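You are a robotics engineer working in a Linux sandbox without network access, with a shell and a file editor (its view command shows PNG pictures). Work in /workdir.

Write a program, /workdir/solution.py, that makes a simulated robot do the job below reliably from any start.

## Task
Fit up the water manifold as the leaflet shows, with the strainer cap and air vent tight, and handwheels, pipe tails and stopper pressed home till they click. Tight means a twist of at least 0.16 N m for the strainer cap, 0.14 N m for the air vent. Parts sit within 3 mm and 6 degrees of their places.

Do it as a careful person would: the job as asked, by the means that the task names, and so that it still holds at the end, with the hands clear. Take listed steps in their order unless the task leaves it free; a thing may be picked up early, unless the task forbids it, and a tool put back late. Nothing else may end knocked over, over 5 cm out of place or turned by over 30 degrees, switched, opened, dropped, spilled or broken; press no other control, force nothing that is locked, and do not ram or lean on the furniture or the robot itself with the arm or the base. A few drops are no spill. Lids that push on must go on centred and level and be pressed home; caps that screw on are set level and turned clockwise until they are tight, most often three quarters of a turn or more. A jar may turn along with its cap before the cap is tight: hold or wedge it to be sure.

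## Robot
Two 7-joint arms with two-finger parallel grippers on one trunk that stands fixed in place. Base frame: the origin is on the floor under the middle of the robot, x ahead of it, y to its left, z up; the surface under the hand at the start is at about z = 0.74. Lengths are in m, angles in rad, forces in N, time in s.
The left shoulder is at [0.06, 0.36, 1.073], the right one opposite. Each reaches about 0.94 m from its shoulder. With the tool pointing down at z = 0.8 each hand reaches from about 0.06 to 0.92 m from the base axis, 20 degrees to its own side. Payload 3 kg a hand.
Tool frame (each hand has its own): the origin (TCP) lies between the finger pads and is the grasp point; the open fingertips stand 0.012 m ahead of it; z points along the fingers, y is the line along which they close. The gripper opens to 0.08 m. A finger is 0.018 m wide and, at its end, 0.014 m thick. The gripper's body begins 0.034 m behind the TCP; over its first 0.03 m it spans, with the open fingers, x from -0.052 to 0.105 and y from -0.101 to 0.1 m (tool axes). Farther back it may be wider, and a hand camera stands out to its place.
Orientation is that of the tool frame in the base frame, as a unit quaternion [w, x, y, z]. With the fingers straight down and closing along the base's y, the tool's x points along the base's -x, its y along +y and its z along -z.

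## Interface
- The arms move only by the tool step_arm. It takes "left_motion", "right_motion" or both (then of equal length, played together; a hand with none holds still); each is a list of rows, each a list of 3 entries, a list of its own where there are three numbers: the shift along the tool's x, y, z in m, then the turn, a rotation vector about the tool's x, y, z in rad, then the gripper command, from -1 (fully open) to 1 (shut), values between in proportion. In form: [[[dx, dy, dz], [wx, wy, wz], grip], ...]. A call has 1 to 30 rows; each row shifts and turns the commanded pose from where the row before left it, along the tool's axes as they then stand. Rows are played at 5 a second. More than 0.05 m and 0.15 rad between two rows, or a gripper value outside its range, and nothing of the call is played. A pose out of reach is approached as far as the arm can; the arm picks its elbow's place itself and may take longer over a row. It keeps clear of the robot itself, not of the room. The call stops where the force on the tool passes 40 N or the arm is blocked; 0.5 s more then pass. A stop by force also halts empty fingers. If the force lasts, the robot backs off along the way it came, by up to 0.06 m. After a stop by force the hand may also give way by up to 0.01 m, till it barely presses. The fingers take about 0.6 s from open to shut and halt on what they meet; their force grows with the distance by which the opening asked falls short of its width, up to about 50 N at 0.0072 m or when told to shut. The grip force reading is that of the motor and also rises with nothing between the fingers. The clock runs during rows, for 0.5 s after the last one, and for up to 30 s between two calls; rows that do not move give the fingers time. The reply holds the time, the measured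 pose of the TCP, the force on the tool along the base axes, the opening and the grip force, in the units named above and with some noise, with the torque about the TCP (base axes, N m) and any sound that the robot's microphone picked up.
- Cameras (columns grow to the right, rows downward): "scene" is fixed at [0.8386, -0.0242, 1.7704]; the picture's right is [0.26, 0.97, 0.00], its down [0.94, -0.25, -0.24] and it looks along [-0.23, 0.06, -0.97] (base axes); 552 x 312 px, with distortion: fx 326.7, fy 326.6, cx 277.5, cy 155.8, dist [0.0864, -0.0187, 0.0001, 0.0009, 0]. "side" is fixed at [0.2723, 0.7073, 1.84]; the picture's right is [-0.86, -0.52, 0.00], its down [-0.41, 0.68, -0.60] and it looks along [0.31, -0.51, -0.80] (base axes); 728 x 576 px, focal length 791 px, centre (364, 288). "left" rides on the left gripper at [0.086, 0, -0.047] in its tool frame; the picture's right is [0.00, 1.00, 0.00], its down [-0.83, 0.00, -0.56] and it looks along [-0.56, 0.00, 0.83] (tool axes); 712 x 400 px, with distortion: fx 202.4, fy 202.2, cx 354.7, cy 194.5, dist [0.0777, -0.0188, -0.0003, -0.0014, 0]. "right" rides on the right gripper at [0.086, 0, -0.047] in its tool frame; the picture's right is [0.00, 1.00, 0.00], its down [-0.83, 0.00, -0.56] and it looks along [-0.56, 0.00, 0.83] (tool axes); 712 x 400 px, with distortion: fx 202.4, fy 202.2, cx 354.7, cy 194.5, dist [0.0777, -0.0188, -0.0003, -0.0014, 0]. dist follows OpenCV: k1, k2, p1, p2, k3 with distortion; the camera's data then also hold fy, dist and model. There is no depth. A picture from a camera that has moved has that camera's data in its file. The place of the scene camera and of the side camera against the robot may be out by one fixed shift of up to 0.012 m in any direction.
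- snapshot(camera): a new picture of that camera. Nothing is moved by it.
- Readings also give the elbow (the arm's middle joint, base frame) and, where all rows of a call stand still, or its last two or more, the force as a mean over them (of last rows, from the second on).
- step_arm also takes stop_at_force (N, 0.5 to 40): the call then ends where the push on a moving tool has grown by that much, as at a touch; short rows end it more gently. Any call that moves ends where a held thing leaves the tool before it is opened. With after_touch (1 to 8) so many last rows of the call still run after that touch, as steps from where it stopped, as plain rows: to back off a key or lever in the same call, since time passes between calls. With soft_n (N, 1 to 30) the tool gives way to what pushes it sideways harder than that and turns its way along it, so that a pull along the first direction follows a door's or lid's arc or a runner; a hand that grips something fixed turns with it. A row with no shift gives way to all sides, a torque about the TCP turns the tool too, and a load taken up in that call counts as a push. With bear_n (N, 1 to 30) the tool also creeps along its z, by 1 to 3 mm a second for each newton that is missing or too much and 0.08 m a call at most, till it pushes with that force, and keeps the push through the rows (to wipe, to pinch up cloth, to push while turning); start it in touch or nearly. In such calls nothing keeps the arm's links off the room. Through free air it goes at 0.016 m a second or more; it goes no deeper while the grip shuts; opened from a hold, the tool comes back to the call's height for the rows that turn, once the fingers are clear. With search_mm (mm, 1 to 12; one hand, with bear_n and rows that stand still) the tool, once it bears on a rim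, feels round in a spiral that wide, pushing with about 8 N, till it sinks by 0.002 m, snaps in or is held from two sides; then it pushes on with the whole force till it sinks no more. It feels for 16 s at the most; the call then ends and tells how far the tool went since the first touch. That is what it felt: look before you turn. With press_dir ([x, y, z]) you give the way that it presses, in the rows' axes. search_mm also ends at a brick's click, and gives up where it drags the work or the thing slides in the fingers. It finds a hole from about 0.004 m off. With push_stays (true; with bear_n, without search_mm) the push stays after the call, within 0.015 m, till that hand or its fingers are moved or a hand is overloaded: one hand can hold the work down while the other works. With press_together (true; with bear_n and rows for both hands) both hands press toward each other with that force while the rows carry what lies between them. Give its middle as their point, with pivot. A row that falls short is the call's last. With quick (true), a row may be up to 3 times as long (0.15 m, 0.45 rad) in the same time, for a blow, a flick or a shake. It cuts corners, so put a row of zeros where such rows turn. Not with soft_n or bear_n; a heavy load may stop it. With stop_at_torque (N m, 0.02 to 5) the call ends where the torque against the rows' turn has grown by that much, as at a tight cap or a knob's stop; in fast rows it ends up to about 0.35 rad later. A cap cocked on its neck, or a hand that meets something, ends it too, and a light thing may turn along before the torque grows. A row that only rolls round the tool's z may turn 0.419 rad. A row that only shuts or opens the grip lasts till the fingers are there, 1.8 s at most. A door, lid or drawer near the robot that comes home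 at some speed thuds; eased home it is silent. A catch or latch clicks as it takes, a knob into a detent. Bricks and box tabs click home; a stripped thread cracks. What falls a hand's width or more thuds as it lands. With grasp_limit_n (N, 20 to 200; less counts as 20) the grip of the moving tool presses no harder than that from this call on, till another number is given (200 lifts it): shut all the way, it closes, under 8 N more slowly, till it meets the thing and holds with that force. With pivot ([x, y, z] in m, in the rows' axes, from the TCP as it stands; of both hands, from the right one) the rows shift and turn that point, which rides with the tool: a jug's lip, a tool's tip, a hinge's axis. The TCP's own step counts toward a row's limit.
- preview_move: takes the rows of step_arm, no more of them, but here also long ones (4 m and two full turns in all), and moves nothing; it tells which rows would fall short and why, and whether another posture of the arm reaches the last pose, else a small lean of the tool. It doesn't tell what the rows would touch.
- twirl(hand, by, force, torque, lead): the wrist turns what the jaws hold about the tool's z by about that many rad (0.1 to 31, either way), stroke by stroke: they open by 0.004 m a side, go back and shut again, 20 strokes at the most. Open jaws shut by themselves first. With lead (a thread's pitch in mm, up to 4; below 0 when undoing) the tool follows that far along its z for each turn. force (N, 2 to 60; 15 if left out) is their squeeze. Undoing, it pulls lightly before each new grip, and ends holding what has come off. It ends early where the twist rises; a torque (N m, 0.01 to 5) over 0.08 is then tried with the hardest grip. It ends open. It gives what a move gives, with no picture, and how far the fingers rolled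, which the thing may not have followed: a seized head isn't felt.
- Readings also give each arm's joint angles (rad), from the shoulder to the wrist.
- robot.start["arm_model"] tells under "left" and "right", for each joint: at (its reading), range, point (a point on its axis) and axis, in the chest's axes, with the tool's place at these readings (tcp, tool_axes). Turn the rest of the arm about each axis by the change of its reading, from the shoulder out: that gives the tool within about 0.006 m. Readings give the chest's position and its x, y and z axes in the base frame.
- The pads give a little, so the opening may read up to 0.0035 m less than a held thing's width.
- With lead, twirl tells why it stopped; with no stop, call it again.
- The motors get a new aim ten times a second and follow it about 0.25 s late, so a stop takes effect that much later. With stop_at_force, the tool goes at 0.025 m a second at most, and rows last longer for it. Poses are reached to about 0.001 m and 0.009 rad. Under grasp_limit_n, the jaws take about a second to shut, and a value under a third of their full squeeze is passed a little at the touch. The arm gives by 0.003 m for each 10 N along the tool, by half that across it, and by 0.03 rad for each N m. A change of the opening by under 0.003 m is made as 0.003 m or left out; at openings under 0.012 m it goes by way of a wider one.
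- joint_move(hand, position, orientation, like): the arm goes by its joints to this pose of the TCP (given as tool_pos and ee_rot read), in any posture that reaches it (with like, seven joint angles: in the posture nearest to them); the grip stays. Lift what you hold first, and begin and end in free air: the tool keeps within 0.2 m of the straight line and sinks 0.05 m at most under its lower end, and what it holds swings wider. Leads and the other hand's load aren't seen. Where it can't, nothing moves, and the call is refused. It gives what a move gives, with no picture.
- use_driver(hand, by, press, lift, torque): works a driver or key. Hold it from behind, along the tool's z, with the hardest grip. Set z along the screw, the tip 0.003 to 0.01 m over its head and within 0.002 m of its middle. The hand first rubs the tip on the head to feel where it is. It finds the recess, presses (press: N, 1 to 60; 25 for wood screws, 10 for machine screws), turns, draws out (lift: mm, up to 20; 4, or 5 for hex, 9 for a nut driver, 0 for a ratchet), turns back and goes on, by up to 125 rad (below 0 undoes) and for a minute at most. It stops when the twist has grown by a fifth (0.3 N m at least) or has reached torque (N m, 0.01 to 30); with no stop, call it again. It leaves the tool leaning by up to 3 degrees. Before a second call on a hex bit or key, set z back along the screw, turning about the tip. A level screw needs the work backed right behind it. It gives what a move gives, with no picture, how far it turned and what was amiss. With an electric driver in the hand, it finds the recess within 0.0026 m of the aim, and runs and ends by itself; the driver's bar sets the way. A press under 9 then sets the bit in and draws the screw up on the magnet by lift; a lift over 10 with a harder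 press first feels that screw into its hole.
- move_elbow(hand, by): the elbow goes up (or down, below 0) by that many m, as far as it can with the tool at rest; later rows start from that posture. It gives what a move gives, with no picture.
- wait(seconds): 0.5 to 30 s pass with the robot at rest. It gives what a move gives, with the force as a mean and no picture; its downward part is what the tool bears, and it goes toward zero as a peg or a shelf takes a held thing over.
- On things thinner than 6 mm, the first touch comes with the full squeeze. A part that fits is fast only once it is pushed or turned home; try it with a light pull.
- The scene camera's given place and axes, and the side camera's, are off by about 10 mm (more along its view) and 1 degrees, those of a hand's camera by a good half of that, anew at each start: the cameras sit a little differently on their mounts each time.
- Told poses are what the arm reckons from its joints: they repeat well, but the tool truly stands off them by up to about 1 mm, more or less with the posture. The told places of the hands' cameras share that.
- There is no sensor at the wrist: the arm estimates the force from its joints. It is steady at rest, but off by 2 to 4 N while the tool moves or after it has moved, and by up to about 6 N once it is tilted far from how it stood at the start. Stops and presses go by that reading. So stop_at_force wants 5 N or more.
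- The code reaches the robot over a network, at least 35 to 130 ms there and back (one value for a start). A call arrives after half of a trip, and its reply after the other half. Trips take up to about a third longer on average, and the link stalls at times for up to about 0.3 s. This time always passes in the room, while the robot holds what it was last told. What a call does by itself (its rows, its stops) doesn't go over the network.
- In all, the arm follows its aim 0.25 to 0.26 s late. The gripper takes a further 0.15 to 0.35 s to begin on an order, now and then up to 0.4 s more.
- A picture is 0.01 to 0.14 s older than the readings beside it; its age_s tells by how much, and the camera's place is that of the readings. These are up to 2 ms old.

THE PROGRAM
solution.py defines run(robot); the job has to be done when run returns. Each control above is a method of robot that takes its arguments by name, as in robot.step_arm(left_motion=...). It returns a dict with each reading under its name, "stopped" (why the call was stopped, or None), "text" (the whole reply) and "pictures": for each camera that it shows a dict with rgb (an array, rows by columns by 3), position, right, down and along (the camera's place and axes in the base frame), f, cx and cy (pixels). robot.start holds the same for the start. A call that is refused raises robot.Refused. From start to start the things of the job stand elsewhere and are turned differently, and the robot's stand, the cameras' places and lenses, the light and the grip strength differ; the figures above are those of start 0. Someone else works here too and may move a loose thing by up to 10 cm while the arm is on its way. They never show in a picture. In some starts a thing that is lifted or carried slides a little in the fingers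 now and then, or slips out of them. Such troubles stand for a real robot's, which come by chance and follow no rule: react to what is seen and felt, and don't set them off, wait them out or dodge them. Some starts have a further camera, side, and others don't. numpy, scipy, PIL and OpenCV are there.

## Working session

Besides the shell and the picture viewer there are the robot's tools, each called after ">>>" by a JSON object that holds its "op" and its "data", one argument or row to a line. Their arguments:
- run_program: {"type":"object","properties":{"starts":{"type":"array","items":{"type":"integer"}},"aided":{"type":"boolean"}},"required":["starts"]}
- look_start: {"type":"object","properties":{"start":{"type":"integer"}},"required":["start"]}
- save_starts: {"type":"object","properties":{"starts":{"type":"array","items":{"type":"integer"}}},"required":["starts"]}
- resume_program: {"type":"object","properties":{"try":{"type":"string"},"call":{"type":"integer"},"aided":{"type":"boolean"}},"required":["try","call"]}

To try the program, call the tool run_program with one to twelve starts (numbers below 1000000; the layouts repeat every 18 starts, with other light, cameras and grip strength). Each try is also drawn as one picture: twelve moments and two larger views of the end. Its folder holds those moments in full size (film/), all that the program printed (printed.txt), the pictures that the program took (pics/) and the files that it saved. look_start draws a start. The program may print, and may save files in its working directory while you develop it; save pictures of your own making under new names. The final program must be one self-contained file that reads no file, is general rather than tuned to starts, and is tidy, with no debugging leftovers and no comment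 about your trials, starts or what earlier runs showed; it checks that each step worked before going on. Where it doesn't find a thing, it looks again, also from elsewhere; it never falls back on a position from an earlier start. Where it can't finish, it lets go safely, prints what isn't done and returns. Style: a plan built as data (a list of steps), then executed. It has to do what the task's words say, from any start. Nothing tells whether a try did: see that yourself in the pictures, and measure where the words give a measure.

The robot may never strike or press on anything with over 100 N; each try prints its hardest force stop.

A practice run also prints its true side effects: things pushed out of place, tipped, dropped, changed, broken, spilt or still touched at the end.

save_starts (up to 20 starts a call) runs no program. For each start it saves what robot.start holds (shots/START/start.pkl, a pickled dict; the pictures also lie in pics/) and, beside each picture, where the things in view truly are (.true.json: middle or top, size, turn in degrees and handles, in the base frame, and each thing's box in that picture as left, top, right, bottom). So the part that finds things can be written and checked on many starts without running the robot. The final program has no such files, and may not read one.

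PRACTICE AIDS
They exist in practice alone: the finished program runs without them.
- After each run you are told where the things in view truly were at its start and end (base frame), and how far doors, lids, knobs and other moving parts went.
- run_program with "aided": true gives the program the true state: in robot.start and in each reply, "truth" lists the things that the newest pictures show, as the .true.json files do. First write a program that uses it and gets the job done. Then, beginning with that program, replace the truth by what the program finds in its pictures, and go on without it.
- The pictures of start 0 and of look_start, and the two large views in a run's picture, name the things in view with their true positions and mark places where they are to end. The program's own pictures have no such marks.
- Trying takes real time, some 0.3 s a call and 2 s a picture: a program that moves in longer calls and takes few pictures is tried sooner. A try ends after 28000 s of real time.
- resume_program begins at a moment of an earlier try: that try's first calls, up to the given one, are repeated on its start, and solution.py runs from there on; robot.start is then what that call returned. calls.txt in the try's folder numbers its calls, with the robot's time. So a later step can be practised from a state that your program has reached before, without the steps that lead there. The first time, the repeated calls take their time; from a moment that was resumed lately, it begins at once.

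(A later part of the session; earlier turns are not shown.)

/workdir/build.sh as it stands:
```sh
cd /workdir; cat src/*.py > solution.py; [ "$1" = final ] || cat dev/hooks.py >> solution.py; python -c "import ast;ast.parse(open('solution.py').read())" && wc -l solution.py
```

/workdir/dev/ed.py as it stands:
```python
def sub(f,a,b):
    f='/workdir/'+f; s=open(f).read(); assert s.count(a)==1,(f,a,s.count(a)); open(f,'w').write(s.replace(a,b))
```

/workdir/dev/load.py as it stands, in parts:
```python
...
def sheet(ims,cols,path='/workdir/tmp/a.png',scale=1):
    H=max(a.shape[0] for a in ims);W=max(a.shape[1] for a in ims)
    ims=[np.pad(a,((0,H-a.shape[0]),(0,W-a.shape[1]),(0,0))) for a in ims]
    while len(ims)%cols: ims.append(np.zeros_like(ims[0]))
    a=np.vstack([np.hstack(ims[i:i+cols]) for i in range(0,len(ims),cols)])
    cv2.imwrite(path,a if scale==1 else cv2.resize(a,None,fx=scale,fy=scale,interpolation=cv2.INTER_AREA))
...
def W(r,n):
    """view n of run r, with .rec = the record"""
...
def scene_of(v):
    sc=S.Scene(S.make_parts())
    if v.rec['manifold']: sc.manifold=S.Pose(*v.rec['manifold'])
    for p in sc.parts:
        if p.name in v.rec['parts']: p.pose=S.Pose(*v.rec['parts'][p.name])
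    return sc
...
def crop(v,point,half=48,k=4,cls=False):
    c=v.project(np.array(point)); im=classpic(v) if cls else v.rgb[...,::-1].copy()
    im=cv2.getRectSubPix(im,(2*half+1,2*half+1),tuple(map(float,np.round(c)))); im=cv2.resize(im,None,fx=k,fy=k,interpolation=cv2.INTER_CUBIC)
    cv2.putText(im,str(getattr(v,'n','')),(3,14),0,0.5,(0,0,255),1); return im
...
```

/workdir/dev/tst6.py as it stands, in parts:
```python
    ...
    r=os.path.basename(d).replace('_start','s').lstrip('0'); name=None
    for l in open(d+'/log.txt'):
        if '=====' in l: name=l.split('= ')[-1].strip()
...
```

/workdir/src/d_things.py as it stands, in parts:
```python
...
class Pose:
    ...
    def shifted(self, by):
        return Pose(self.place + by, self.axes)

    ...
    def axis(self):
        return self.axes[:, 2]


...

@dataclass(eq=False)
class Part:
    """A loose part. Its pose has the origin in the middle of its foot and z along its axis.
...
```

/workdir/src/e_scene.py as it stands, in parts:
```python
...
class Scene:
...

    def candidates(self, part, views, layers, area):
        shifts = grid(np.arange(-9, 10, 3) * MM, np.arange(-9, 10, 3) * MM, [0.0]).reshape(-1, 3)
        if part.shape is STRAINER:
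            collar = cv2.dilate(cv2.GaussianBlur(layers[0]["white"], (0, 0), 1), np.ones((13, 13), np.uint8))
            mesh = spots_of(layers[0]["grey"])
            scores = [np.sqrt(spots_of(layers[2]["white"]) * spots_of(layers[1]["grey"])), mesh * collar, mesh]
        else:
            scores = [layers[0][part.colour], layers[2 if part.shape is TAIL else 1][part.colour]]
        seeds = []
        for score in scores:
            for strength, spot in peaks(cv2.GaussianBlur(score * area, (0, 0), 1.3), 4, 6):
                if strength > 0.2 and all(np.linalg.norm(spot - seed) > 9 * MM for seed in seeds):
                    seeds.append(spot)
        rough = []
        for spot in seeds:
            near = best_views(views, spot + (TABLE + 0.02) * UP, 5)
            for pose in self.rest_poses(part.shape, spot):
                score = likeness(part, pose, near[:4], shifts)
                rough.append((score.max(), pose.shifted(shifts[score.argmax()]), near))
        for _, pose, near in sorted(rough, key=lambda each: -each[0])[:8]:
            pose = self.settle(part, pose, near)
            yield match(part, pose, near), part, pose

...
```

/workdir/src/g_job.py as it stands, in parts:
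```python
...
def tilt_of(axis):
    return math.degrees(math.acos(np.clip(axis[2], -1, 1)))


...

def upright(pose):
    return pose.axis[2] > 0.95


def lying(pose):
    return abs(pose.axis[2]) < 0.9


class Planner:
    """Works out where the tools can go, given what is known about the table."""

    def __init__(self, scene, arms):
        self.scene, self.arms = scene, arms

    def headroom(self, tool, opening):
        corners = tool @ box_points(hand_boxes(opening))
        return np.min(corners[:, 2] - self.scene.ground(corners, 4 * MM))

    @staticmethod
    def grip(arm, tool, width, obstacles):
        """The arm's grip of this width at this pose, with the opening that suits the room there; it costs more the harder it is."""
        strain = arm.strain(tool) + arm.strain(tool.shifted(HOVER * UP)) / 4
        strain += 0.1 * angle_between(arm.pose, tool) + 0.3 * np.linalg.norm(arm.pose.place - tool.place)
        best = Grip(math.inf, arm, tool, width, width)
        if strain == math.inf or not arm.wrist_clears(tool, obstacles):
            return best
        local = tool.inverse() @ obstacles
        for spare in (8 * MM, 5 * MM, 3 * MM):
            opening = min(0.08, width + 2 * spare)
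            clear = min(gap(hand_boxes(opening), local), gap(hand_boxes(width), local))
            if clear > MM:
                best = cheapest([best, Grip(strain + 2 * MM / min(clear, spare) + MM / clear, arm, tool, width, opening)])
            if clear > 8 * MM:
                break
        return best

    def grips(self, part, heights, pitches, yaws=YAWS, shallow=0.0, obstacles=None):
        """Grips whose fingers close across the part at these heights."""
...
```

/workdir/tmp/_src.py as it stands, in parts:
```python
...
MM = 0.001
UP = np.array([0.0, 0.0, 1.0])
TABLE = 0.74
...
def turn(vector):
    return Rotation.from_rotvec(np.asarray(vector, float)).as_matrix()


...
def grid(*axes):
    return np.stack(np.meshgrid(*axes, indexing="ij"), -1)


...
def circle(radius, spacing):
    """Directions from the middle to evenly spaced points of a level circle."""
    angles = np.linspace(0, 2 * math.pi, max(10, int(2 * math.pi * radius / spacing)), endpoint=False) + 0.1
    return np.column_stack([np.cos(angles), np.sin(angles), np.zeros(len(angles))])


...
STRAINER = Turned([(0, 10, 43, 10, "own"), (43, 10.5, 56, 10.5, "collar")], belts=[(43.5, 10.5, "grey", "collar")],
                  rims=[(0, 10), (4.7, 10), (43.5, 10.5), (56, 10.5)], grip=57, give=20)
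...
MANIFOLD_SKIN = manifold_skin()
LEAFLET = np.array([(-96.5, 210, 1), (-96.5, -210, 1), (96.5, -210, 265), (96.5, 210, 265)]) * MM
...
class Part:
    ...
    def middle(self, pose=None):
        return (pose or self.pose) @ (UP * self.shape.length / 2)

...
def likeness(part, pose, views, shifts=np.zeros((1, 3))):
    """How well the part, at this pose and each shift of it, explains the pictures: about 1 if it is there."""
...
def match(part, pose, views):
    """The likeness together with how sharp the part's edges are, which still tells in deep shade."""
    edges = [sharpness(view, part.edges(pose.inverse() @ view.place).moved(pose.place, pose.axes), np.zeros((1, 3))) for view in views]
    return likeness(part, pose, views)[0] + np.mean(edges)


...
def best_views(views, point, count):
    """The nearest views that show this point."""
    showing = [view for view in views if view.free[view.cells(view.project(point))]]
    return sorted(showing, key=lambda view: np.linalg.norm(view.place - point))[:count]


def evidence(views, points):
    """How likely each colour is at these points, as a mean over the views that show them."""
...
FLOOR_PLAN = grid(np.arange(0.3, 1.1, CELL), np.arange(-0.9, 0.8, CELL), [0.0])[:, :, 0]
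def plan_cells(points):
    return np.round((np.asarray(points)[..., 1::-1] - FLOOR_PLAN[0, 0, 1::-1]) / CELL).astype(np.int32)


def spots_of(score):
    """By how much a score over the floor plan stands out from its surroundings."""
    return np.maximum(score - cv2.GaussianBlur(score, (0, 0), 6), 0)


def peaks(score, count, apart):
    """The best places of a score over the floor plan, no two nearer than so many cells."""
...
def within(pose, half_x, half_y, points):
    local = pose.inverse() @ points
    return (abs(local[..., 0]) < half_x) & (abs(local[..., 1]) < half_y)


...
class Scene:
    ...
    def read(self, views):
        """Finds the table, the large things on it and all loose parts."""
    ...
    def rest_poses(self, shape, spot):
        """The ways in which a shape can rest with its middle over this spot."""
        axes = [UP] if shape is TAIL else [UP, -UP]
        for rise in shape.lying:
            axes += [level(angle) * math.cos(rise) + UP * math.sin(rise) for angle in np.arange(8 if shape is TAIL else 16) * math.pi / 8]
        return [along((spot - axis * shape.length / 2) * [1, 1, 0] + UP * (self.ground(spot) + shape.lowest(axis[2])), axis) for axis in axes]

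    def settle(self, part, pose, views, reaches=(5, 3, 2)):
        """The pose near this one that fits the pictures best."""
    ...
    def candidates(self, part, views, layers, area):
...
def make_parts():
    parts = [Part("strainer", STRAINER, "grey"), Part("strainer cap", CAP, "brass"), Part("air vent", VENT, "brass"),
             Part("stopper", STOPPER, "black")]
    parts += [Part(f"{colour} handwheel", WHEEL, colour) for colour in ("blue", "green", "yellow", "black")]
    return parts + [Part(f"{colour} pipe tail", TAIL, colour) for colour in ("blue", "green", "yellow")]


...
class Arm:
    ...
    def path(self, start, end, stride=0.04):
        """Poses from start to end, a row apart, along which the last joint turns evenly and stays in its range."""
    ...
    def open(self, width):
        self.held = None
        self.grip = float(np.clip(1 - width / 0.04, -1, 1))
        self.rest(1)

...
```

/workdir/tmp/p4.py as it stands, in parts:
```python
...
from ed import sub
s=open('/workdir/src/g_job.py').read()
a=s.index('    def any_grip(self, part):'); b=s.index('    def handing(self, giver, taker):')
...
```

```bash
cd /workdir && cat dev/load.py dev/hooks.py; cat dev/tsur.py; ls dev
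```

```text
import glob,pickle,os,sys,types,time
import numpy as np
np.set_printoptions(precision=3,suppress=True,linewidth=200)
def source(): return ''.join(open(f).read() for f in sorted(glob.glob('/workdir/src/*.py')))
S=types.ModuleType('S'); sys.modules['S']=S
open('/workdir/tmp/_src.py','w').write(source())
exec(compile(source(),'/workdir/tmp/_src.py','exec'),S.__dict__)
def folder(n): return glob.glob(f'/workdir/runs/00[78]_start{n}')[0]
def load(n,cal=True):
    cams={h:S.Camera() for h in S.HANDS}; d=folder(n)
    if cal:
        c=pickle.load(open(d+'/cal.pkl','rb'))
        for h in cams: cams[h].__dict__.update(c[h])
    vs=[]
    for f in sorted(glob.glob(d+'/v*.pkl')):
        h='left' if '_left' in os.path.basename(f) else 'right'
        v=S.View(pickle.load(open(f,'rb')),cams[h],0.08); v.name=os.path.basename(f)[1:-4]; v.hand=h; vs.append(v)
    if cal: S.balance([v for v in vs if 'sur' in v.name],cams.values())
    T=[]
    for t in pickle.load(open(d+'/truth.pkl','rb')):
        if not any(u['name']==t['name'] and np.linalg.norm(np.subtract(u['centre'],t['centre']))<0.012 for u in T): T.append(t)
    return cams,vs,T
import cv2
PAL=np.array([(120,170,220),(150,160,80),(255,255,255),(0,0,0),(130,130,130),(0,0,0),(0,0,0),(0,120,170),(90,0,90),(255,0,0),(0,220,0),(0,255,255),(0,0,255),(0,0,0),(0,0,0)],np.float32)
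def classpic(v): return (np.einsum('chw,ck->hwk',v.shades/255.,PAL)*(0.6+0.4*v.free[...,None])+(1-v.free[...,None])*np.array([90,0,90])).astype(np.uint8)
def sheet(ims,cols,path='/workdir/tmp/a.png',scale=1):
    H=max(a.shape[0] for a in ims);W=max(a.shape[1] for a in ims)
    ims=[np.pad(a,((0,H-a.shape[0]),(0,W-a.shape[1]),(0,0))) for a in ims]
    while len(ims)%cols: ims.append(np.zeros_like(ims[0]))
    a=np.vstack([np.hstack(ims[i:i+cols]) for i in range(0,len(ims),cols)])
    cv2.imwrite(path,a if scale==1 else cv2.resize(a,None,fx=scale,fy=scale,interpolation=cv2.INTER_AREA))
def kind(p): return 'handwheel' if 'wheel' in p.name else 'pipe tail' if 'tail' in p.name else 'blanking stopper' if 'stopper' in p.name else p.name
def nearest_truth(p,T):
    c=p.middle(); t=min([t for t in T if t['name']==kind(p)],key=lambda t:np.linalg.norm(c-t['centre'])); return t,(c-t['centre'])*1e3,np.degrees(np.arccos(p.pose.axis[2]))
def overlay(v,pr,k=6,half=48,centre=None,reach=2):
    uv=v.project(pr.points); c=np.round(uv.mean(0) if centre is None else v.project(centre)).astype(int)
    im=cv2.getRectSubPix(v.rgb[...,::-1].copy(),(2*half+1,2*half+1),tuple(map(float,c))); im=cv2.resize(im,None,fx=k,fy=k,interpolation=cv2.INTER_CUBIC)
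    for u in uv: cv2.circle(im,tuple(np.round(((u-c+half+0.5)*k-0.5)).astype(int).tolist()),1,(255,0,255),-1)
    return im

def run_dir(r): return glob.glob(f'/workdir/runs/{int(str(r).split("s")[0]):03d}_start{str(r).split("s")[1] if "s" in str(r) else "*"}')[0]
_cams={}
def W(r,n):
    """view n of run r, with .rec = the record"""
    d=pickle.load(open(f'{run_dir(r)}/w{n:03d}.pkl','rb'))
    key=(r,d['hand'])
    if key not in _cams:
        c=S.Camera()
        for f in sorted(glob.glob(run_dir(r)+'/w*.pkl'))[14:]:
            e=pickle.load(open(f,'rb'))
            if e['hand']==d['hand']: c.__dict__.update(e['cam']); break
        else:
            if os.path.exists(run_dir(r)+'/cams.pkl'): c.__dict__.update(pickle.load(open(run_dir(r)+'/cams.pkl','rb'))[d['hand']])
        _cams[key]=c
    p=dict(d['pic']); p['rgb']=cv2.imdecode(p.pop('jpg'),1)
    v=S.View(p,_cams[key],d['opening']); v.rec=d; v.n=n; v.hand=d['hand']; v.reading=S.Pose(*d['reading'])
    return v
def nviews(r): return len(glob.glob(run_dir(r)+'/w*.pkl'))
def scene_of(v):
    sc=S.Scene(S.make_parts())
    if v.rec['manifold']: sc.manifold=S.Pose(*v.rec['manifold'])
    for p in sc.parts:
        if p.name in v.rec['parts']: p.pose=S.Pose(*v.rec['parts'][p.name])
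    return sc
def part_named(name): return next(p for p in S.make_parts() if p.name==name)
def crop(v,point,half=48,k=4,cls=False):
    c=v.project(np.array(point)); im=classpic(v) if cls else v.rgb[...,::-1].copy()
    im=cv2.getRectSubPix(im,(2*half+1,2*half+1),tuple(map(float,np.round(c)))); im=cv2.resize(im,None,fx=k,fy=k,interpolation=cv2.INTER_CUBIC)
    cv2.putText(im,str(getattr(v,'n','')),(3,14),0,0.5,(0,0,255),1); return im
def bgr(v):
    im=v.rgb[...,::-1].copy(); cv2.putText(im,str(getattr(v,'n','')),(3,14),0,0.5,(0,0,255),1); return im
def truth_of(v,name): return [t for t in v.rec['truth'] or [] if t['name']==name]
def skins(v):
    m=S.Pose(*v.rec['manifold']); out=[m@S.MANIFOLD_SKIN]+[S.Pose(*q)@part_named(k).shape.skin for k,q in v.rec['parts'].items()]
    if v.rec['held']: name,pl,ax=v.rec['held']; out.append(S.Pose(v.tool_place,v.tool_axes)@S.Pose(pl,ax)@part_named(name).shape.skin)
    return np.vstack(out)


# ======== development hooks (not part of the final program)
import pickle as _pk, time as _time, traceback as _tb
np.set_printoptions(precision=2, suppress=True, linewidth=220)
_G = dict(n=0, calls=0, depth=0, truth=None, fitter=None)
def _log(*a): print(f"[{_G['calls']}|{_G['fitter'].rig.reply['time'] if _G['fitter'] else 0:.0f}]" + ' ' * _G['depth'], *a)
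def _ps(p): return 'None' if p is None else f"{p.place*1e3} z{p.axis}"
def _tool(p): return f"{np.round(p.place*1e3,1)} yaw {math.degrees(math.atan2(-p.axes[1,0],-p.axes[0,0])):.0f} tilt {math.degrees(math.acos(np.clip(-p.axes[2,2],-1,1))):.1f}"
_call = Rig.call
def _c(self, control, **k):
    _G['calls'] += 1
    r = _call(self, control, **k)
    h = k.get('hand') or ('left' if 'left_motion' in k else 'right')
    q = r[h + '_joint angles']; arm = _G['fitter'].arms[h == 'right']
    with open('joints.txt', 'a') as jf: print(_G['calls'], h, *q, round(arm.posture(arm.pose.place, arm.pose.axis)[1], 2), round(arm.roll(arm.pose, near=q[6]), 2), round(tilt_of(-arm.pose.axis)), file=jf)
    opts = {a: b for a, b in k.items() if 'motion' not in a and a not in ('hand', 'press_dir')}
    t = [l[:150] for l in r['text'].split('\n') if not l.startswith(('left_', 'right_', 'chest', 'time', 'stops so far')) and 'joints allow' not in l]
    t = [l.split(':')[0] + ' FORCE' if 'force on the tool changed by as much' in l else l for l in t]
    if (opts or t) and not (control == 'move_elbow'):
        _log('  .', control, h, opts, np.array(r[h + '_tool_pos']) * 1e3, 'F', r[h + '_contact_force'], 'o', r[h + '_opening'], t)
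    return r
Rig.call = _c
class _Spy:
    def __init__(s, robot): s.robot = robot; s.start = robot.start; s.Refused = robot.Refused
    def __getattr__(s, n): return getattr(s.robot, n)
    def snapshot(s, **k):
        r = s.robot.snapshot(**k); _G['calls'] += 1; _G['truth'] = r.get('truth'); _G['pic'] = r['pictures'][k['camera']]
        return r
_look = Arm.look
def _l(self):
    v = _look(self); v.reading = self.pose.shifted(-self.offset); v.n = _G['n']; _G['n'] += 1
    p = dict(_G['pic']); p['jpg'] = cv2.imencode('.png', p.pop('rgb'))[1]
    sc = _G['fitter'].scene
    _pk.dump(dict(pic=p, hand=self.hand, opening=v.opening, cam=dict(self.camera.__dict__), truth=_G['truth'], call=_G['calls'], reading=(v.reading.place, v.reading.axes),
                  held=self.held and (self.held.name, self.hold.place, self.hold.axes), manifold=sc.manifold and (sc.manifold.place, sc.manifold.axes),
                  parts={q.name: (q.pose.place, q.pose.axes) for q in sc.parts if q.pose}), open(f'w{v.n:03d}.pkl', 'wb'))
    return v
Arm.look = _l
def _true(part, c):
    kind = 'handwheel' if 'wheel' in part.name else 'pipe tail' if 'tail' in part.name else 'blanking stopper' if 'stopper' in part.name else part.name
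    T = [t for t in _G['truth'] or [] if t['name'] == kind]
    if not T: return ''
    t = min(T, key=lambda t: np.linalg.norm(c - t['centre'])); return f"| vs truth {(c - t['centre']) * 1e3} tilt {t['tilt']}"
def _wrap(cls, name, before=None, after=None):
    f = getattr(cls, name)
    if isinstance(cls.__dict__[name], staticmethod): f = (lambda h: lambda self, *a, **k: h(*a, **k))(f)
    def g(self, *a, **k):
        if before: _log(name, before(self, *a, **k))
        _G['depth'] += 1
        try: r = f(self, *a, **k)
        finally: _G['depth'] -= 1
        if after: _log(name, '->', after(r, self, *a, **k))
        return r
    setattr(cls, name, g)
_wrap(Fitter, 'fit', lambda s, st: '==================== ' + st.part)
_wrap(Fitter, 'survey', lambda s, *a: '', lambda r, s, *a: f"manifold {_ps(s.scene.manifold)} " + '; '.join(f"{p.name} {None if p.pose is None else np.round(p.middle()*1e3).tolist()}" for p in s.scene.loose()))
_wrap(Fitter, 'confirm', None, lambda r, s, arm, p: f"w{_G['n']-1} {r} {_ps(p.pose)} {_true(p, p.middle()) if p.pose else ''}")
_wrap(Fitter, 'take', lambda s, g, p: f"{g.arm.hand} {p.name} {_tool(g.tool)} cost {g.cost:.1f} w {g.width*1e3:.0f}/{g.opening*1e3:.0f}")
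_wrap(Fitter, 'put_down', lambda s, arm, nxt: f"{arm.hand} for {nxt.hand}", lambda r, s, arm, nxt: _tool(arm.pose))
_wrap(Fitter, 'hand_over', lambda s, g: g.hand)
_wrap(Planner, 'handing', None, lambda r, s, *a: f"{_tool(r[0])} take {_tool(r[1])}")
_wrap(Fitter, 'check_hold', None, lambda r, s, arm, v: f"w{v.n} {'SLID' if r else 'ok'} hold {_ps(arm.hold)} {_true(arm.held, arm.held.middle(Pose(v.tool_place, v.tool_axes) @ arm.hold))}")
_wrap(Fitter, 'measure_manifold', None, lambda r, s, arm, v: f"w{v.n} {'' if r else 'REFOUND'} {fit_score([v], manifold_probes, (m := s.scene.manifold)):.2f} {m.place[:2]*1e3} yaw {math.degrees(math.atan2(m.axes[1,0], m.axes[0,0])):.2f} off {arm.offset*1e3}")
_wrap(Fitter, 'depth', None, lambda r, s, arm, st: f"{r*1e3:.1f} lateral {((arm.pose @ arm.hold).place - s.scene.manifold @ st.mouth)[:2]*1e3} {_tool(arm.pose)}")
_wrap(Fitter, 'see_in_seat', None, lambda r, s, arm, st: f"w{_G['n']-1} " + ('NOT SEEN' if r is None else f"rise {r*1e3:.1f} {_true(s.parts[st.part], s.parts[st.part].middle())}"))
_wrap(Fitter, 'regrip', lambda s, st: '')
_init = Fitter.__init__
def _i(self, robot): _init(self, robot); _G['fitter'] = self
Fitter.__init__ = _i
_run = run
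def run(robot):
    import sys, io
    out = sys.stdout
    class Tee:
        def write(s, t): f.write(t); f.flush()
        def flush(s): pass
    f = open('log.txt', 'w'); sys.stdout = Tee()
    try: _run(_Spy(robot))
    except Exception: print(_tb.format_exc())
    finally: sys.stdout = out; f.close()
    print('\n'.join([l.rstrip()[:160] for l in open('log.txt') if not l.startswith('[')][-8:]))
from load import *
from S import *
runs=[os.path.basename(d).lstrip('0').replace('_start','s') for d in sorted(glob.glob('/workdir/runs/02[045]_start*'))][int(sys.argv[1])::2]
for r in runs:
    vs=[W(r,n) for n in range(15)]; known=scene_of(vs[14]); sc=Scene(make_parts()); t=time.time(); sc.read(vs[:14])
    bad=[(p.name,p.pose and round(np.linalg.norm(p.middle()-q.middle())*1e3),p.pose and round(p.pose.axis@q.pose.axis,2)) for p,q in zip(sc.parts,known.parts) if not p.pose or np.linalg.norm(p.middle()-q.middle())>0.003 or p.pose.axis@q.pose.axis<0.98]
    print(r,bad or '',round(time.time()-t),end='; ',flush=True)
base.py
bench_confirm.py
bench_hold.py
bench_mm.py
bench_seat.py
cal0.py
drop.py
drops.sh
dry.py
e1.py
e2.py
e3.py
e4.py
e5.py
e6.py
e7.py
ed.py
geo0.py
geo1.py
geo2.py
holdpics.py
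holds.py
hooks.py
lay.py
lg.sh
load.py
map.py
mont.py
moved.py
par.sh
pk.py
presses.py
t17.py
t84.py
t_big.py
t_cal.py
t_col.py
t_gmm.py
t_hold.py
t_mm.py
t_mount.py
t_parts.py
t_rim.py
tcand.py
tmm.py
tseat.py
tseat2.py
tst.py
tst2.py
tst3.py
tst4.py
tst5.py
tst6.py
tsur.py
x.py
```

```bash
cd /workdir/dev && cat > x.py <<'E'
from load import *
from S import *
r='27s3'; c=np.array([0.634,0.092,0.751])
vs=[W(r,n) for n in range(15,39)]
b=best_views(vs,c,8)
sheet([crop(v,c,40,4) for v in b],4)
E
python x.py
```

```text
(no output)
```

View /workdir/tmp/a.png

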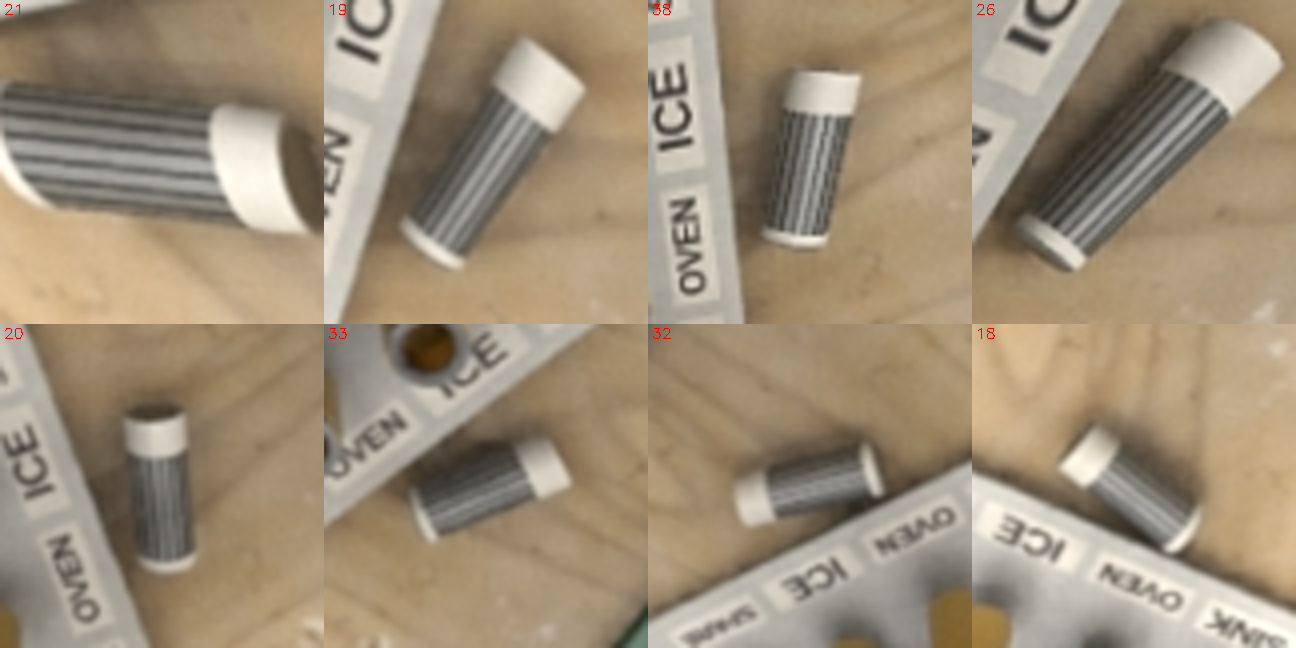

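```bash
cd /workdir/dev && cat > x.py <<'E'
from load import *
from S import *
r='27s3'; c=np.array([0.634,0.092,0.751])
vs=[W(r,n) for n in range(15,39)]
sc=Scene(make_parts()); sc.read(vs[:14]); p=sc.parts[0]; print(p.pose and p.middle())
for views in (vs[:14], vs[14:]+vs[:14]):
    layers = [evidence(views, FLOOR_PLAN + (TABLE + height) * UP) for height in (0.014, 0.026, 0.058)]
    collar = cv2.dilate(cv2.GaussianBlur(layers[0]["white"], (0, 0), 1), np.ones((13, 13), np.uint8))
    mesh = spots_of(layers[0]["grey"])
    taken = sc.table * 0
    for cell in plan_cells(sc.manifold @ MANIFOLD_SKIN): cv2.circle(taken, tuple(int(k) for k in cell), 1, 1, -1)
    area = (sc.table > taken) & ~within(sc.leaflet, -LEAFLET[0, 0], LEAFLET[0, 1], FLOOR_PLAN)
    col,row=plan_cells(c)
    for s in (mesh*collar,mesh):
        s=cv2.GaussianBlur(s*area,(0,0),1.3)
        print([(round(a,2),b[:2].round(3).tolist()) for a,b in peaks(s,6,6)], s[row-3:row+4,col-3:col+4].max())
    for m,_,pose in sc.candidates(p,views,layers,area): print(round(m,2),p.middle(pose),pose.axis)
near=best_views(vs,c,5)
best=[]
for pose in sc.rest_poses(STRAINER,c*[1,1,0]):
    q=sc.settle(p,pose,near); best.append((match(p,q,near),likeness(p,q,near)[0],p.middle(q),q.axis))
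for b in sorted(best,key=lambda b:-b[0])[:4]: print(b)
E
python x.py
```

```text
None
[(0.51, [0.636, 0.08]), (0.33, [0.528, 0.588]), (0.27, [0.436, -0.744]), (0.26, [0.68, 0.592]), (0.25, [0.556, 0.592]), (0.25, [0.348, -0.74])] 0.5089882
[(0.66, [0.62, -0.32]), (0.62, [0.604, 0.284]), (0.57, [0.644, -0.316]), (0.55, [0.636, 0.08]), (0.46, [0.792, -0.744]), (0.4, [0.9, -0.744])] 0.5517733
0.43 [ 0.64  -0.321  0.76 ] [ 0.998 -0.049  0.048]
0.5 [0.631 0.088 0.748] [-0.681  0.727  0.092]
0.45 [ 0.624 -0.32   0.76 ] [-0.962 -0.022  0.273]
0.36 [0.603 0.287 0.776] [0. 0. 1.]
0.27 [0.557 0.005 0.776] [0. 0. 1.]
0.41 [ 0.64  -0.318  0.759] [0.983 0.153 0.103]
0.23 [0.626 0.089 0.768] [0. 0. 1.]
0.26 [ 0.427 -0.756  0.748] [-0.999  0.021  0.028]
[(0.51, [0.632, 0.08]), (0.27, [0.436, -0.744]), (0.26, [0.352, -0.74]), (0.25, [1.028, 0.424]), (0.22, [0.532, 0.592]), (0.22, [0.628, 0.104])] 0.5127982
[(0.66, [0.624, -0.32]), (0.63, [0.604, 0.288]), (0.55, [0.632, 0.08]), (0.5, [0.648, -0.324]), (0.38, [1.028, -0.664]), (0.38, [0.924, -0.744])] 0.5508393
0.38 [ 0.544 -0.001  0.776] [ 0.  0. -1.]
0.28 [0.547 0.009 0.776] [0. 0. 1.]
0.42 [ 0.64  -0.322  0.759] [ 0.996 -0.086  0.011]
0.42 [ 0.622 -0.321  0.776] [ 0.  0. -1.]
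0.42 [ 0.621 -0.318  0.776] [0. 0. 1.]
0.41 [ 0.643 -0.322  0.776] [0. 0. 1.]
0.43 [0.632 0.088 0.751] [-0.715  0.699 -0.018]
0.34 [ 0.642 -0.323  0.776] [ 0.  0. -1.]
(np.float64(0.8059214848408411), np.float64(0.48280151202438143), array([0.634, 0.092, 0.751]), array([-0.835,  0.55 , -0.001]))
(np.float64(0.7913307564462464), np.float64(0.47914158204743174), array([0.634, 0.092, 0.751]), array([-0.829,  0.559, -0.025]))
(np.float64(0.44465390961287793), np.float64(0.2004681353125113), array([0.633, 0.093, 0.75 ]), array([ 0.824, -0.566,  0.01 ]))
(np.float64(0.43823440189807994), np.float64(0.1968299619850349), array([0.633, 0.093, 0.75 ]), array([ 0.819, -0.574,  0.022]))
```

```bash
cd /workdir/dev && cat ed.py; cat tst6.py; cat > x.py <<'E'
from ed import sub
sub('/workdir/src/e_scene.py','''    def candidates(self, part, views, layers, area):
        shifts = grid(np.arange(-9, 10, 3) * MM, np.arange(-9, 10, 3) * MM, [0.0]).reshape(-1, 3)
''','''    @staticmethod
    def nudged(part, pose, views, swings=(0,)):
        """The best of the poses within a centimetre of this one and swung by these degrees, with its likeness."""
        shifts, middle, options = grid(np.arange(-9, 10, 3) * MM, np.arange(-9, 10, 3) * MM, [0.0]).reshape(-1, 3), part.middle(pose), []
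        for swing in np.radians(swings):
            swung = Pose(middle, turn(UP * swing)) @ pose.shifted(-middle)
            scores = likeness(part, swung, views, shifts)
            options.append((scores.max(), swung.shifted(shifts[scores.argmax()])))
        return max(options, key=lambda option: option[0])

    def candidates(self, part, views, layers, area):
''')
sub('/workdir/src/e_scene.py','''            for pose in self.rest_poses(part.shape, spot):
                score = likeness(part, pose, near[:4], shifts)
                rough.append((score.max(), pose.shifted(shifts[score.argmax()]), near))
        for _, pose, near in sorted(rough, key=lambda each: -each[0])[:8]:
            pose = self.settle(part, pose, near)
''','''            rough += [(*self.nudged(part, pose, near[:4]), near) for pose in self.rest_poses(part.shape, spot)]
        for _, pose, near in sorted(rough, key=lambda each: -each[0])[:8]:
            pose = self.settle(part, self.nudged(part, pose, near[:4], (0, -7, 7, -14, 14) if lying(pose) else (0,))[1], near)
''')
sub('/workdir/src/g_job.py','''def upright(pose):
    return pose.axis[2] > 0.95


def lying(pose):
    return abs(pose.axis[2]) < 0.9


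''','')
sub('/workdir/src/d_things.py','''@dataclass(eq=False)
class Part:''','''def upright(pose):
    return pose.axis[2] > 0.95


def lying(pose):
    return abs(pose.axis[2]) < 0.9


@dataclass(eq=False)
class Part:''')
E
python x.py; cat > tdrops.py <<'E'
# every AFTERDROP survey of the drop runs: is the dropped part found where it truly was?
from load import *
from S import *
import re
jobs=[]
for d in sorted(glob.glob('/workdir/runs/02[67]_start*')):
    r=os.path.basename(d).lstrip('0').replace('_start','s')
    for l in open(d+'/log.txt'):
        m=re.search(r'AFTERDROP (.*) w(\d+)-(\d+) truth \((\[.*?\]), (\d+)\) found (.*)',l)
        if m: jobs.append((r,m[1],int(m[2]),int(m[3]),np.array(eval(m[4])),int(m[5]),m[6]))
pat=sys.argv[2] if len(sys.argv)>2 else ''
for r,name,a,b,c,tilt,was in [j for j in jobs if re.search(pat,j[1])][int(sys.argv[1])::2]:
    vs=[W(r,n) for n in range(a,b)]; known=scene_of(vs[0]); sc=Scene(make_parts()); sc.manifold=known.manifold
    for p,q in zip(sc.parts,known.parts):
        if q.pose and q.pose.place[2]>0.76 and np.linalg.norm(q.pose.place[:2]-known.manifold.place[:2])<0.16 and within(known.manifold,0.15,0.06,q.pose.place): p.pose,p.fitted=q.pose,True
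    p=next(p for p in sc.parts if p.name==name)
    sc.read(vs[:14]); k=1
    if not p.pose and len(vs)>14: sc.read(vs[14:]+vs[:14]); k=2
    e=p.pose and np.linalg.norm(p.middle()-c)*1e3
    if e is None or e>3 or k==2 or 'None' in was: print(r,name,a,c,tilt,'->',k,e and round(e,1),p.pose and round(tilt_of(p.pose.axis)),'was',was[:30],flush=True)
    else: print('.',end='',flush=True)
E
(python tdrops.py 0 > ../tmp/o0 2>&1 & python tdrops.py 1 > ../tmp/o1 2>&1; wait); cat ../tmp/o0 ../tmp/o1
```

```text
def sub(f,a,b):
    f='/workdir/'+f; s=open(f).read(); assert s.count(a)==1,(f,a,s.count(a)); open(f,'w').write(s.replace(a,b))
from load import *
from S import *
import S as SS,re
from tst import cases
data=[]
for d in sorted(glob.glob('/workdir/runs/02[045]_start*')):
    r=os.path.basename(d).replace('_start','s').lstrip('0'); name=None
    for l in open(d+'/log.txt'):
        if '=====' in l: name=l.split('= ')[-1].strip()
        if name!='strainer': continue
        if m:=re.search(r'confirm -> w(\d+) True \[ ?([-\d.]+) +([-\d.]+) +([-\d.]+) *\]',l):
            x=np.array([float(k) for k in m.groups()[1:]])/1e3; data.append(('board' if x[2]>0.744 else 'wood',r,[W(r,int(m[1]))],standing(x)))
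        if m:=re.search(r'measure_manifold -> w(\d+) .*?\[ ?([-\d.]+) +([-\d.]+) *\] yaw ([-\d.]+)',l): last=m.groups()
        if 'see_in_seat ->' in l and 'NOT' not in l:
            n,x,y,yaw=last; m=Pose(np.array([float(x)/1e3,float(y)/1e3,TABLE]),turn(UP*math.radians(float(yaw)))); v=W(r,int(n)); v.screen(m@MANIFOLD_SKIN)
            data.append(('seat',r,[v],standing(m@(POT-UP*0.04))))
for (r,a,b,c),h in zip(cases,(180,177,177,-170,104,104,126)):
    c=np.array(c); vs=best_views([W(r,n) for n in range(a,b)],c,5 if b-a>10 else 2); ax=level(math.radians(h))
    data.append(('lying',r,vs,along(c-ax*0.028,ax))); data.append(('reversed',r,vs,along(c+ax*0.028,-ax)))
sc=Scene(make_parts()); base=dict(KIN)
COLOURS['collar']=[]; SHADE['collar']=len(SHADE)
def variant(name,kin,collar,belt,foot=None):
    KIN.clear(); KIN.update(base); KIN.update({('collar','white'):1,('collar','pale'):1,('collar','dun'):1}); KIN.update(kin)
    shape=Turned([(0, 10, 4.5, 10, foot or collar), (4.5, 10, 43, 10, "own"), (43, 10.5, 56, 10.5, collar)], belts=[(43.5, 10.5)+belt] if belt else [],rims=[(0, 10), (4.7, 10), (43.5, 10.5), (56, 10.5)])
    p=Part('strainer',shape,'grey'); res={}
    for kind,r,vs,q in data:
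        for v in vs: v.__dict__.pop('shades',None)
        sc.ground=lambda *a: q.place[2]
        s=q if kind=='seat' else sc.settle(p,q,vs,(6,3,2))
        res.setdefault(kind,[]).append((likeness(p,s,vs)[0],match(p,s,vs)))
    print(name.ljust(22),' | '.join(f"{k} L{np.percentile(np.array(x)[:,0],[0,10,50] if k!='reversed' else [100]).round(2)} M{np.percentile(np.array(x)[:,1],[0] if k!='reversed' else [100]).round(2)}" for k,x in res.items()),flush=True)
V=[('white/white',{},'white',('grey','white'),'grey'),('neutral/white',{},'neutral',('grey','white')),('white/white k.8',{('grey','black'):.8,('grey','pale'):.8},'white',('grey','white'),'grey'),('neutral/white k.8',{('grey','black'):.8,('grey','pale'):.8},'neutral',('grey','white')),
('white/collar',{},'white',('grey','collar'),'grey'),('c+b',{('collar','black'):0.5},'collar',('grey','collar'),'grey')]
for v in V[int(sys.argv[1])::2]: variant(*v)
......26s2 stopper 149 [ 0.62  -0.054  0.759] 81 -> 2 None None was None
...........27s3 green pipe tail 100 [ 0.34  -0.517  0.748] 90 -> 1 5.7 90 was ([0.345, -0.52, 0.749], 90)
..27s6 yellow handwheel 81 [ 0.61  -0.116  0.765] 89 -> 2 None None was None
...........26s4 stopper 160 [0.676 0.009 0.75 ] 83 -> 1 3.5 93 was ([0.675, 0.011, 0.752], 93)
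26s6 strainer 69 [0.665 0.373 0.758] 90 -> 1 1.3 92 was None
26s6 yellow handwheel 130 [ 0.616 -0.073  0.776] 143 -> 2 None None was None
.....27s3 strainer 15 [0.634 0.092 0.751] 90 -> 2 None None was None
........Traceback (most recent call last):
  File "/workdir/dev/x.py", line 2, in <module>
    sub('/workdir/src/e_scene.py','''    def candidates(self, part, views, layers, area):
    ~~~^^^^^^^^^^^^^^^^^^^^^^^^^^^^^^^^^^^^^^^^^^^^^^^^^^^^^^^^^^^^^^^^^^^^^^^^^^^^^^^^^^
            shifts = grid(np.arange(-9, 10, 3) * MM, np.arange(-9, 10, 3) * MM, [0.0]).reshape(-1, 3)
            ^^^^^^^^^^^^^^^^^^^^^^^^^^^^^^^^^^^^^^^^^^^^^^^^^^^^^^^^^^^^^^^^^^^^^^^^^^^^^^^^^^^^^^^^^
    ...<10 lines>...
        def candidates(self, part, views, layers, area):
        ^^^^^^^^^^^^^^^^^^^^^^^^^^^^^^^^^^^^^^^^^^^^^^^^
    ''')
    ^^^^
  File "/workdir/dev/ed.py", line 2, in sub
    f='/workdir/'+f; s=open(f).read(); assert s.count(a)==1,(f,a,s.count(a)); open(f,'w').write(s.replace(a,b))
                       ~~~~^^^
FileNotFoundError: [Errno 2] No such file or directory: '/workdir//workdir/src/e_scene.py'
```

```bash
cd /workdir/dev && sed -i "s#'/workdir/src#'src#" x.py && python x.py && (python tdrops.py 0 > ../tmp/o0 2>&1 & python tdrops.py 1 > ../tmp/o1 2>&1; wait); cat ../tmp/o0 ../tmp/o1
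cat > x.py <<'E'
from load import *
from S import *
ims=[]
for r,a,c in (('26s2',149,[0.62,-0.054,0.759]),('27s6',81,[0.61,-0.116,0.765]),('26s6',130,[0.616,-0.073,0.776])):
    c=np.array(c); vs=[W(r,n) for n in range(a,a+24)]
    ims+=[crop(v,c,40,3) for v in best_views(vs,c,5)]
sheet(ims,5)
E
python x.py
```

```text
......26s2 stopper 149 [ 0.62  -0.054  0.759] 81 -> 2 None None was None
..............27s6 yellow handwheel 81 [ 0.61  -0.116  0.765] 89 -> 2 None None was None
...........26s4 stopper 160 [0.676 0.009 0.75 ] 83 -> 1 4.9 91 was ([0.675, 0.011, 0.752], 93)
26s6 strainer 69 [0.665 0.373 0.758] 90 -> 1 0.5 90 was None
26s6 yellow handwheel 130 [ 0.616 -0.073  0.776] 143 -> 2 None None was None
.....27s3 strainer 15 [0.634 0.092 0.751] 90 -> 1 1.4 94 was None
........
```

View /workdir/tmp/a.png

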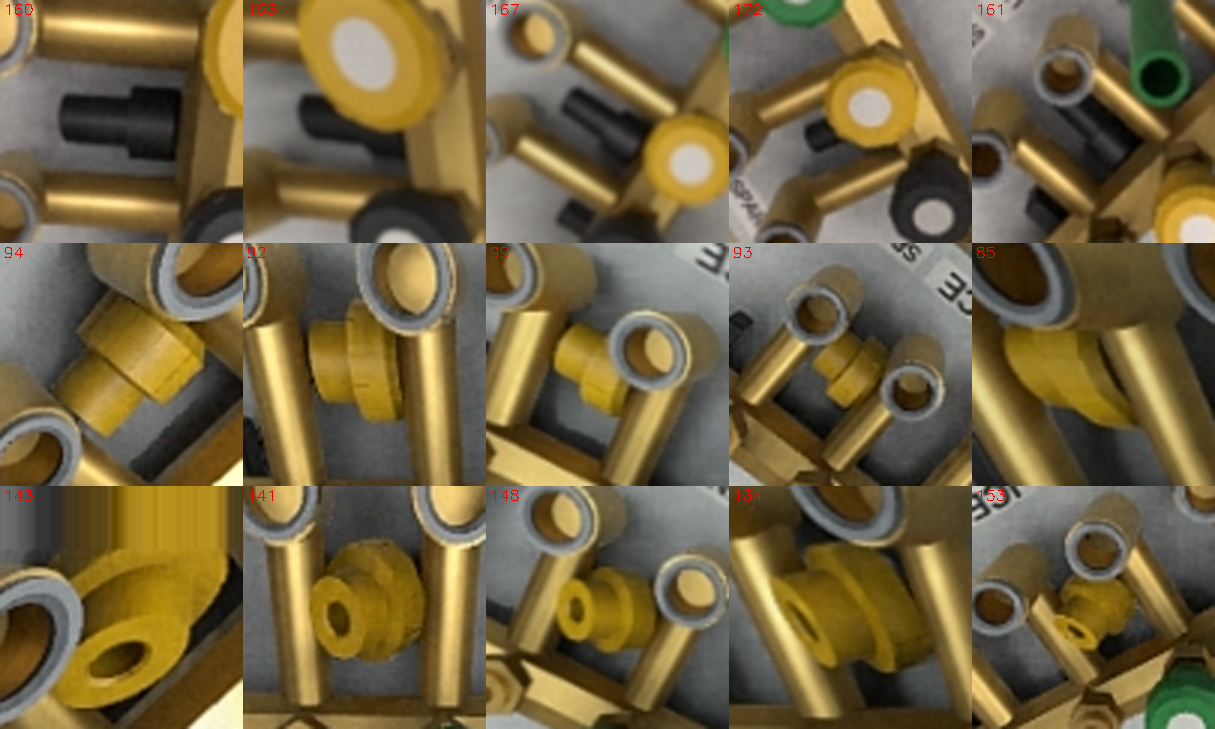

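```bash
cd /workdir/dev && (python tsur.py 0 > ../tmp/o0 2>&1 & python tsur.py 1 > ../tmp/o1 2>&1; wait); cat ../tmp/o0 ../tmp/o1; cd ..; bash build.sh
```

```text
20s61  23; 20s66  21; 20s68  18; 20s70  20; 20s72  22; 24s83  21; 24s88  19; 24s90  21; 25s75  21; 25s77 [('blue pipe tail', 4, np.float64(1.0))] 21; 25s79  21; 25s81  19; 25s84  22; 25s87  21; 20s65  22; 20s67  22; 20s69  22; 20s71  23; 20s73  23; 24s86  22; 24s89  22; 25s74  21; 25s76  18; 25s78  21; 25s80  20; 25s82  22; 25s85  19; 1953 solution.py
```

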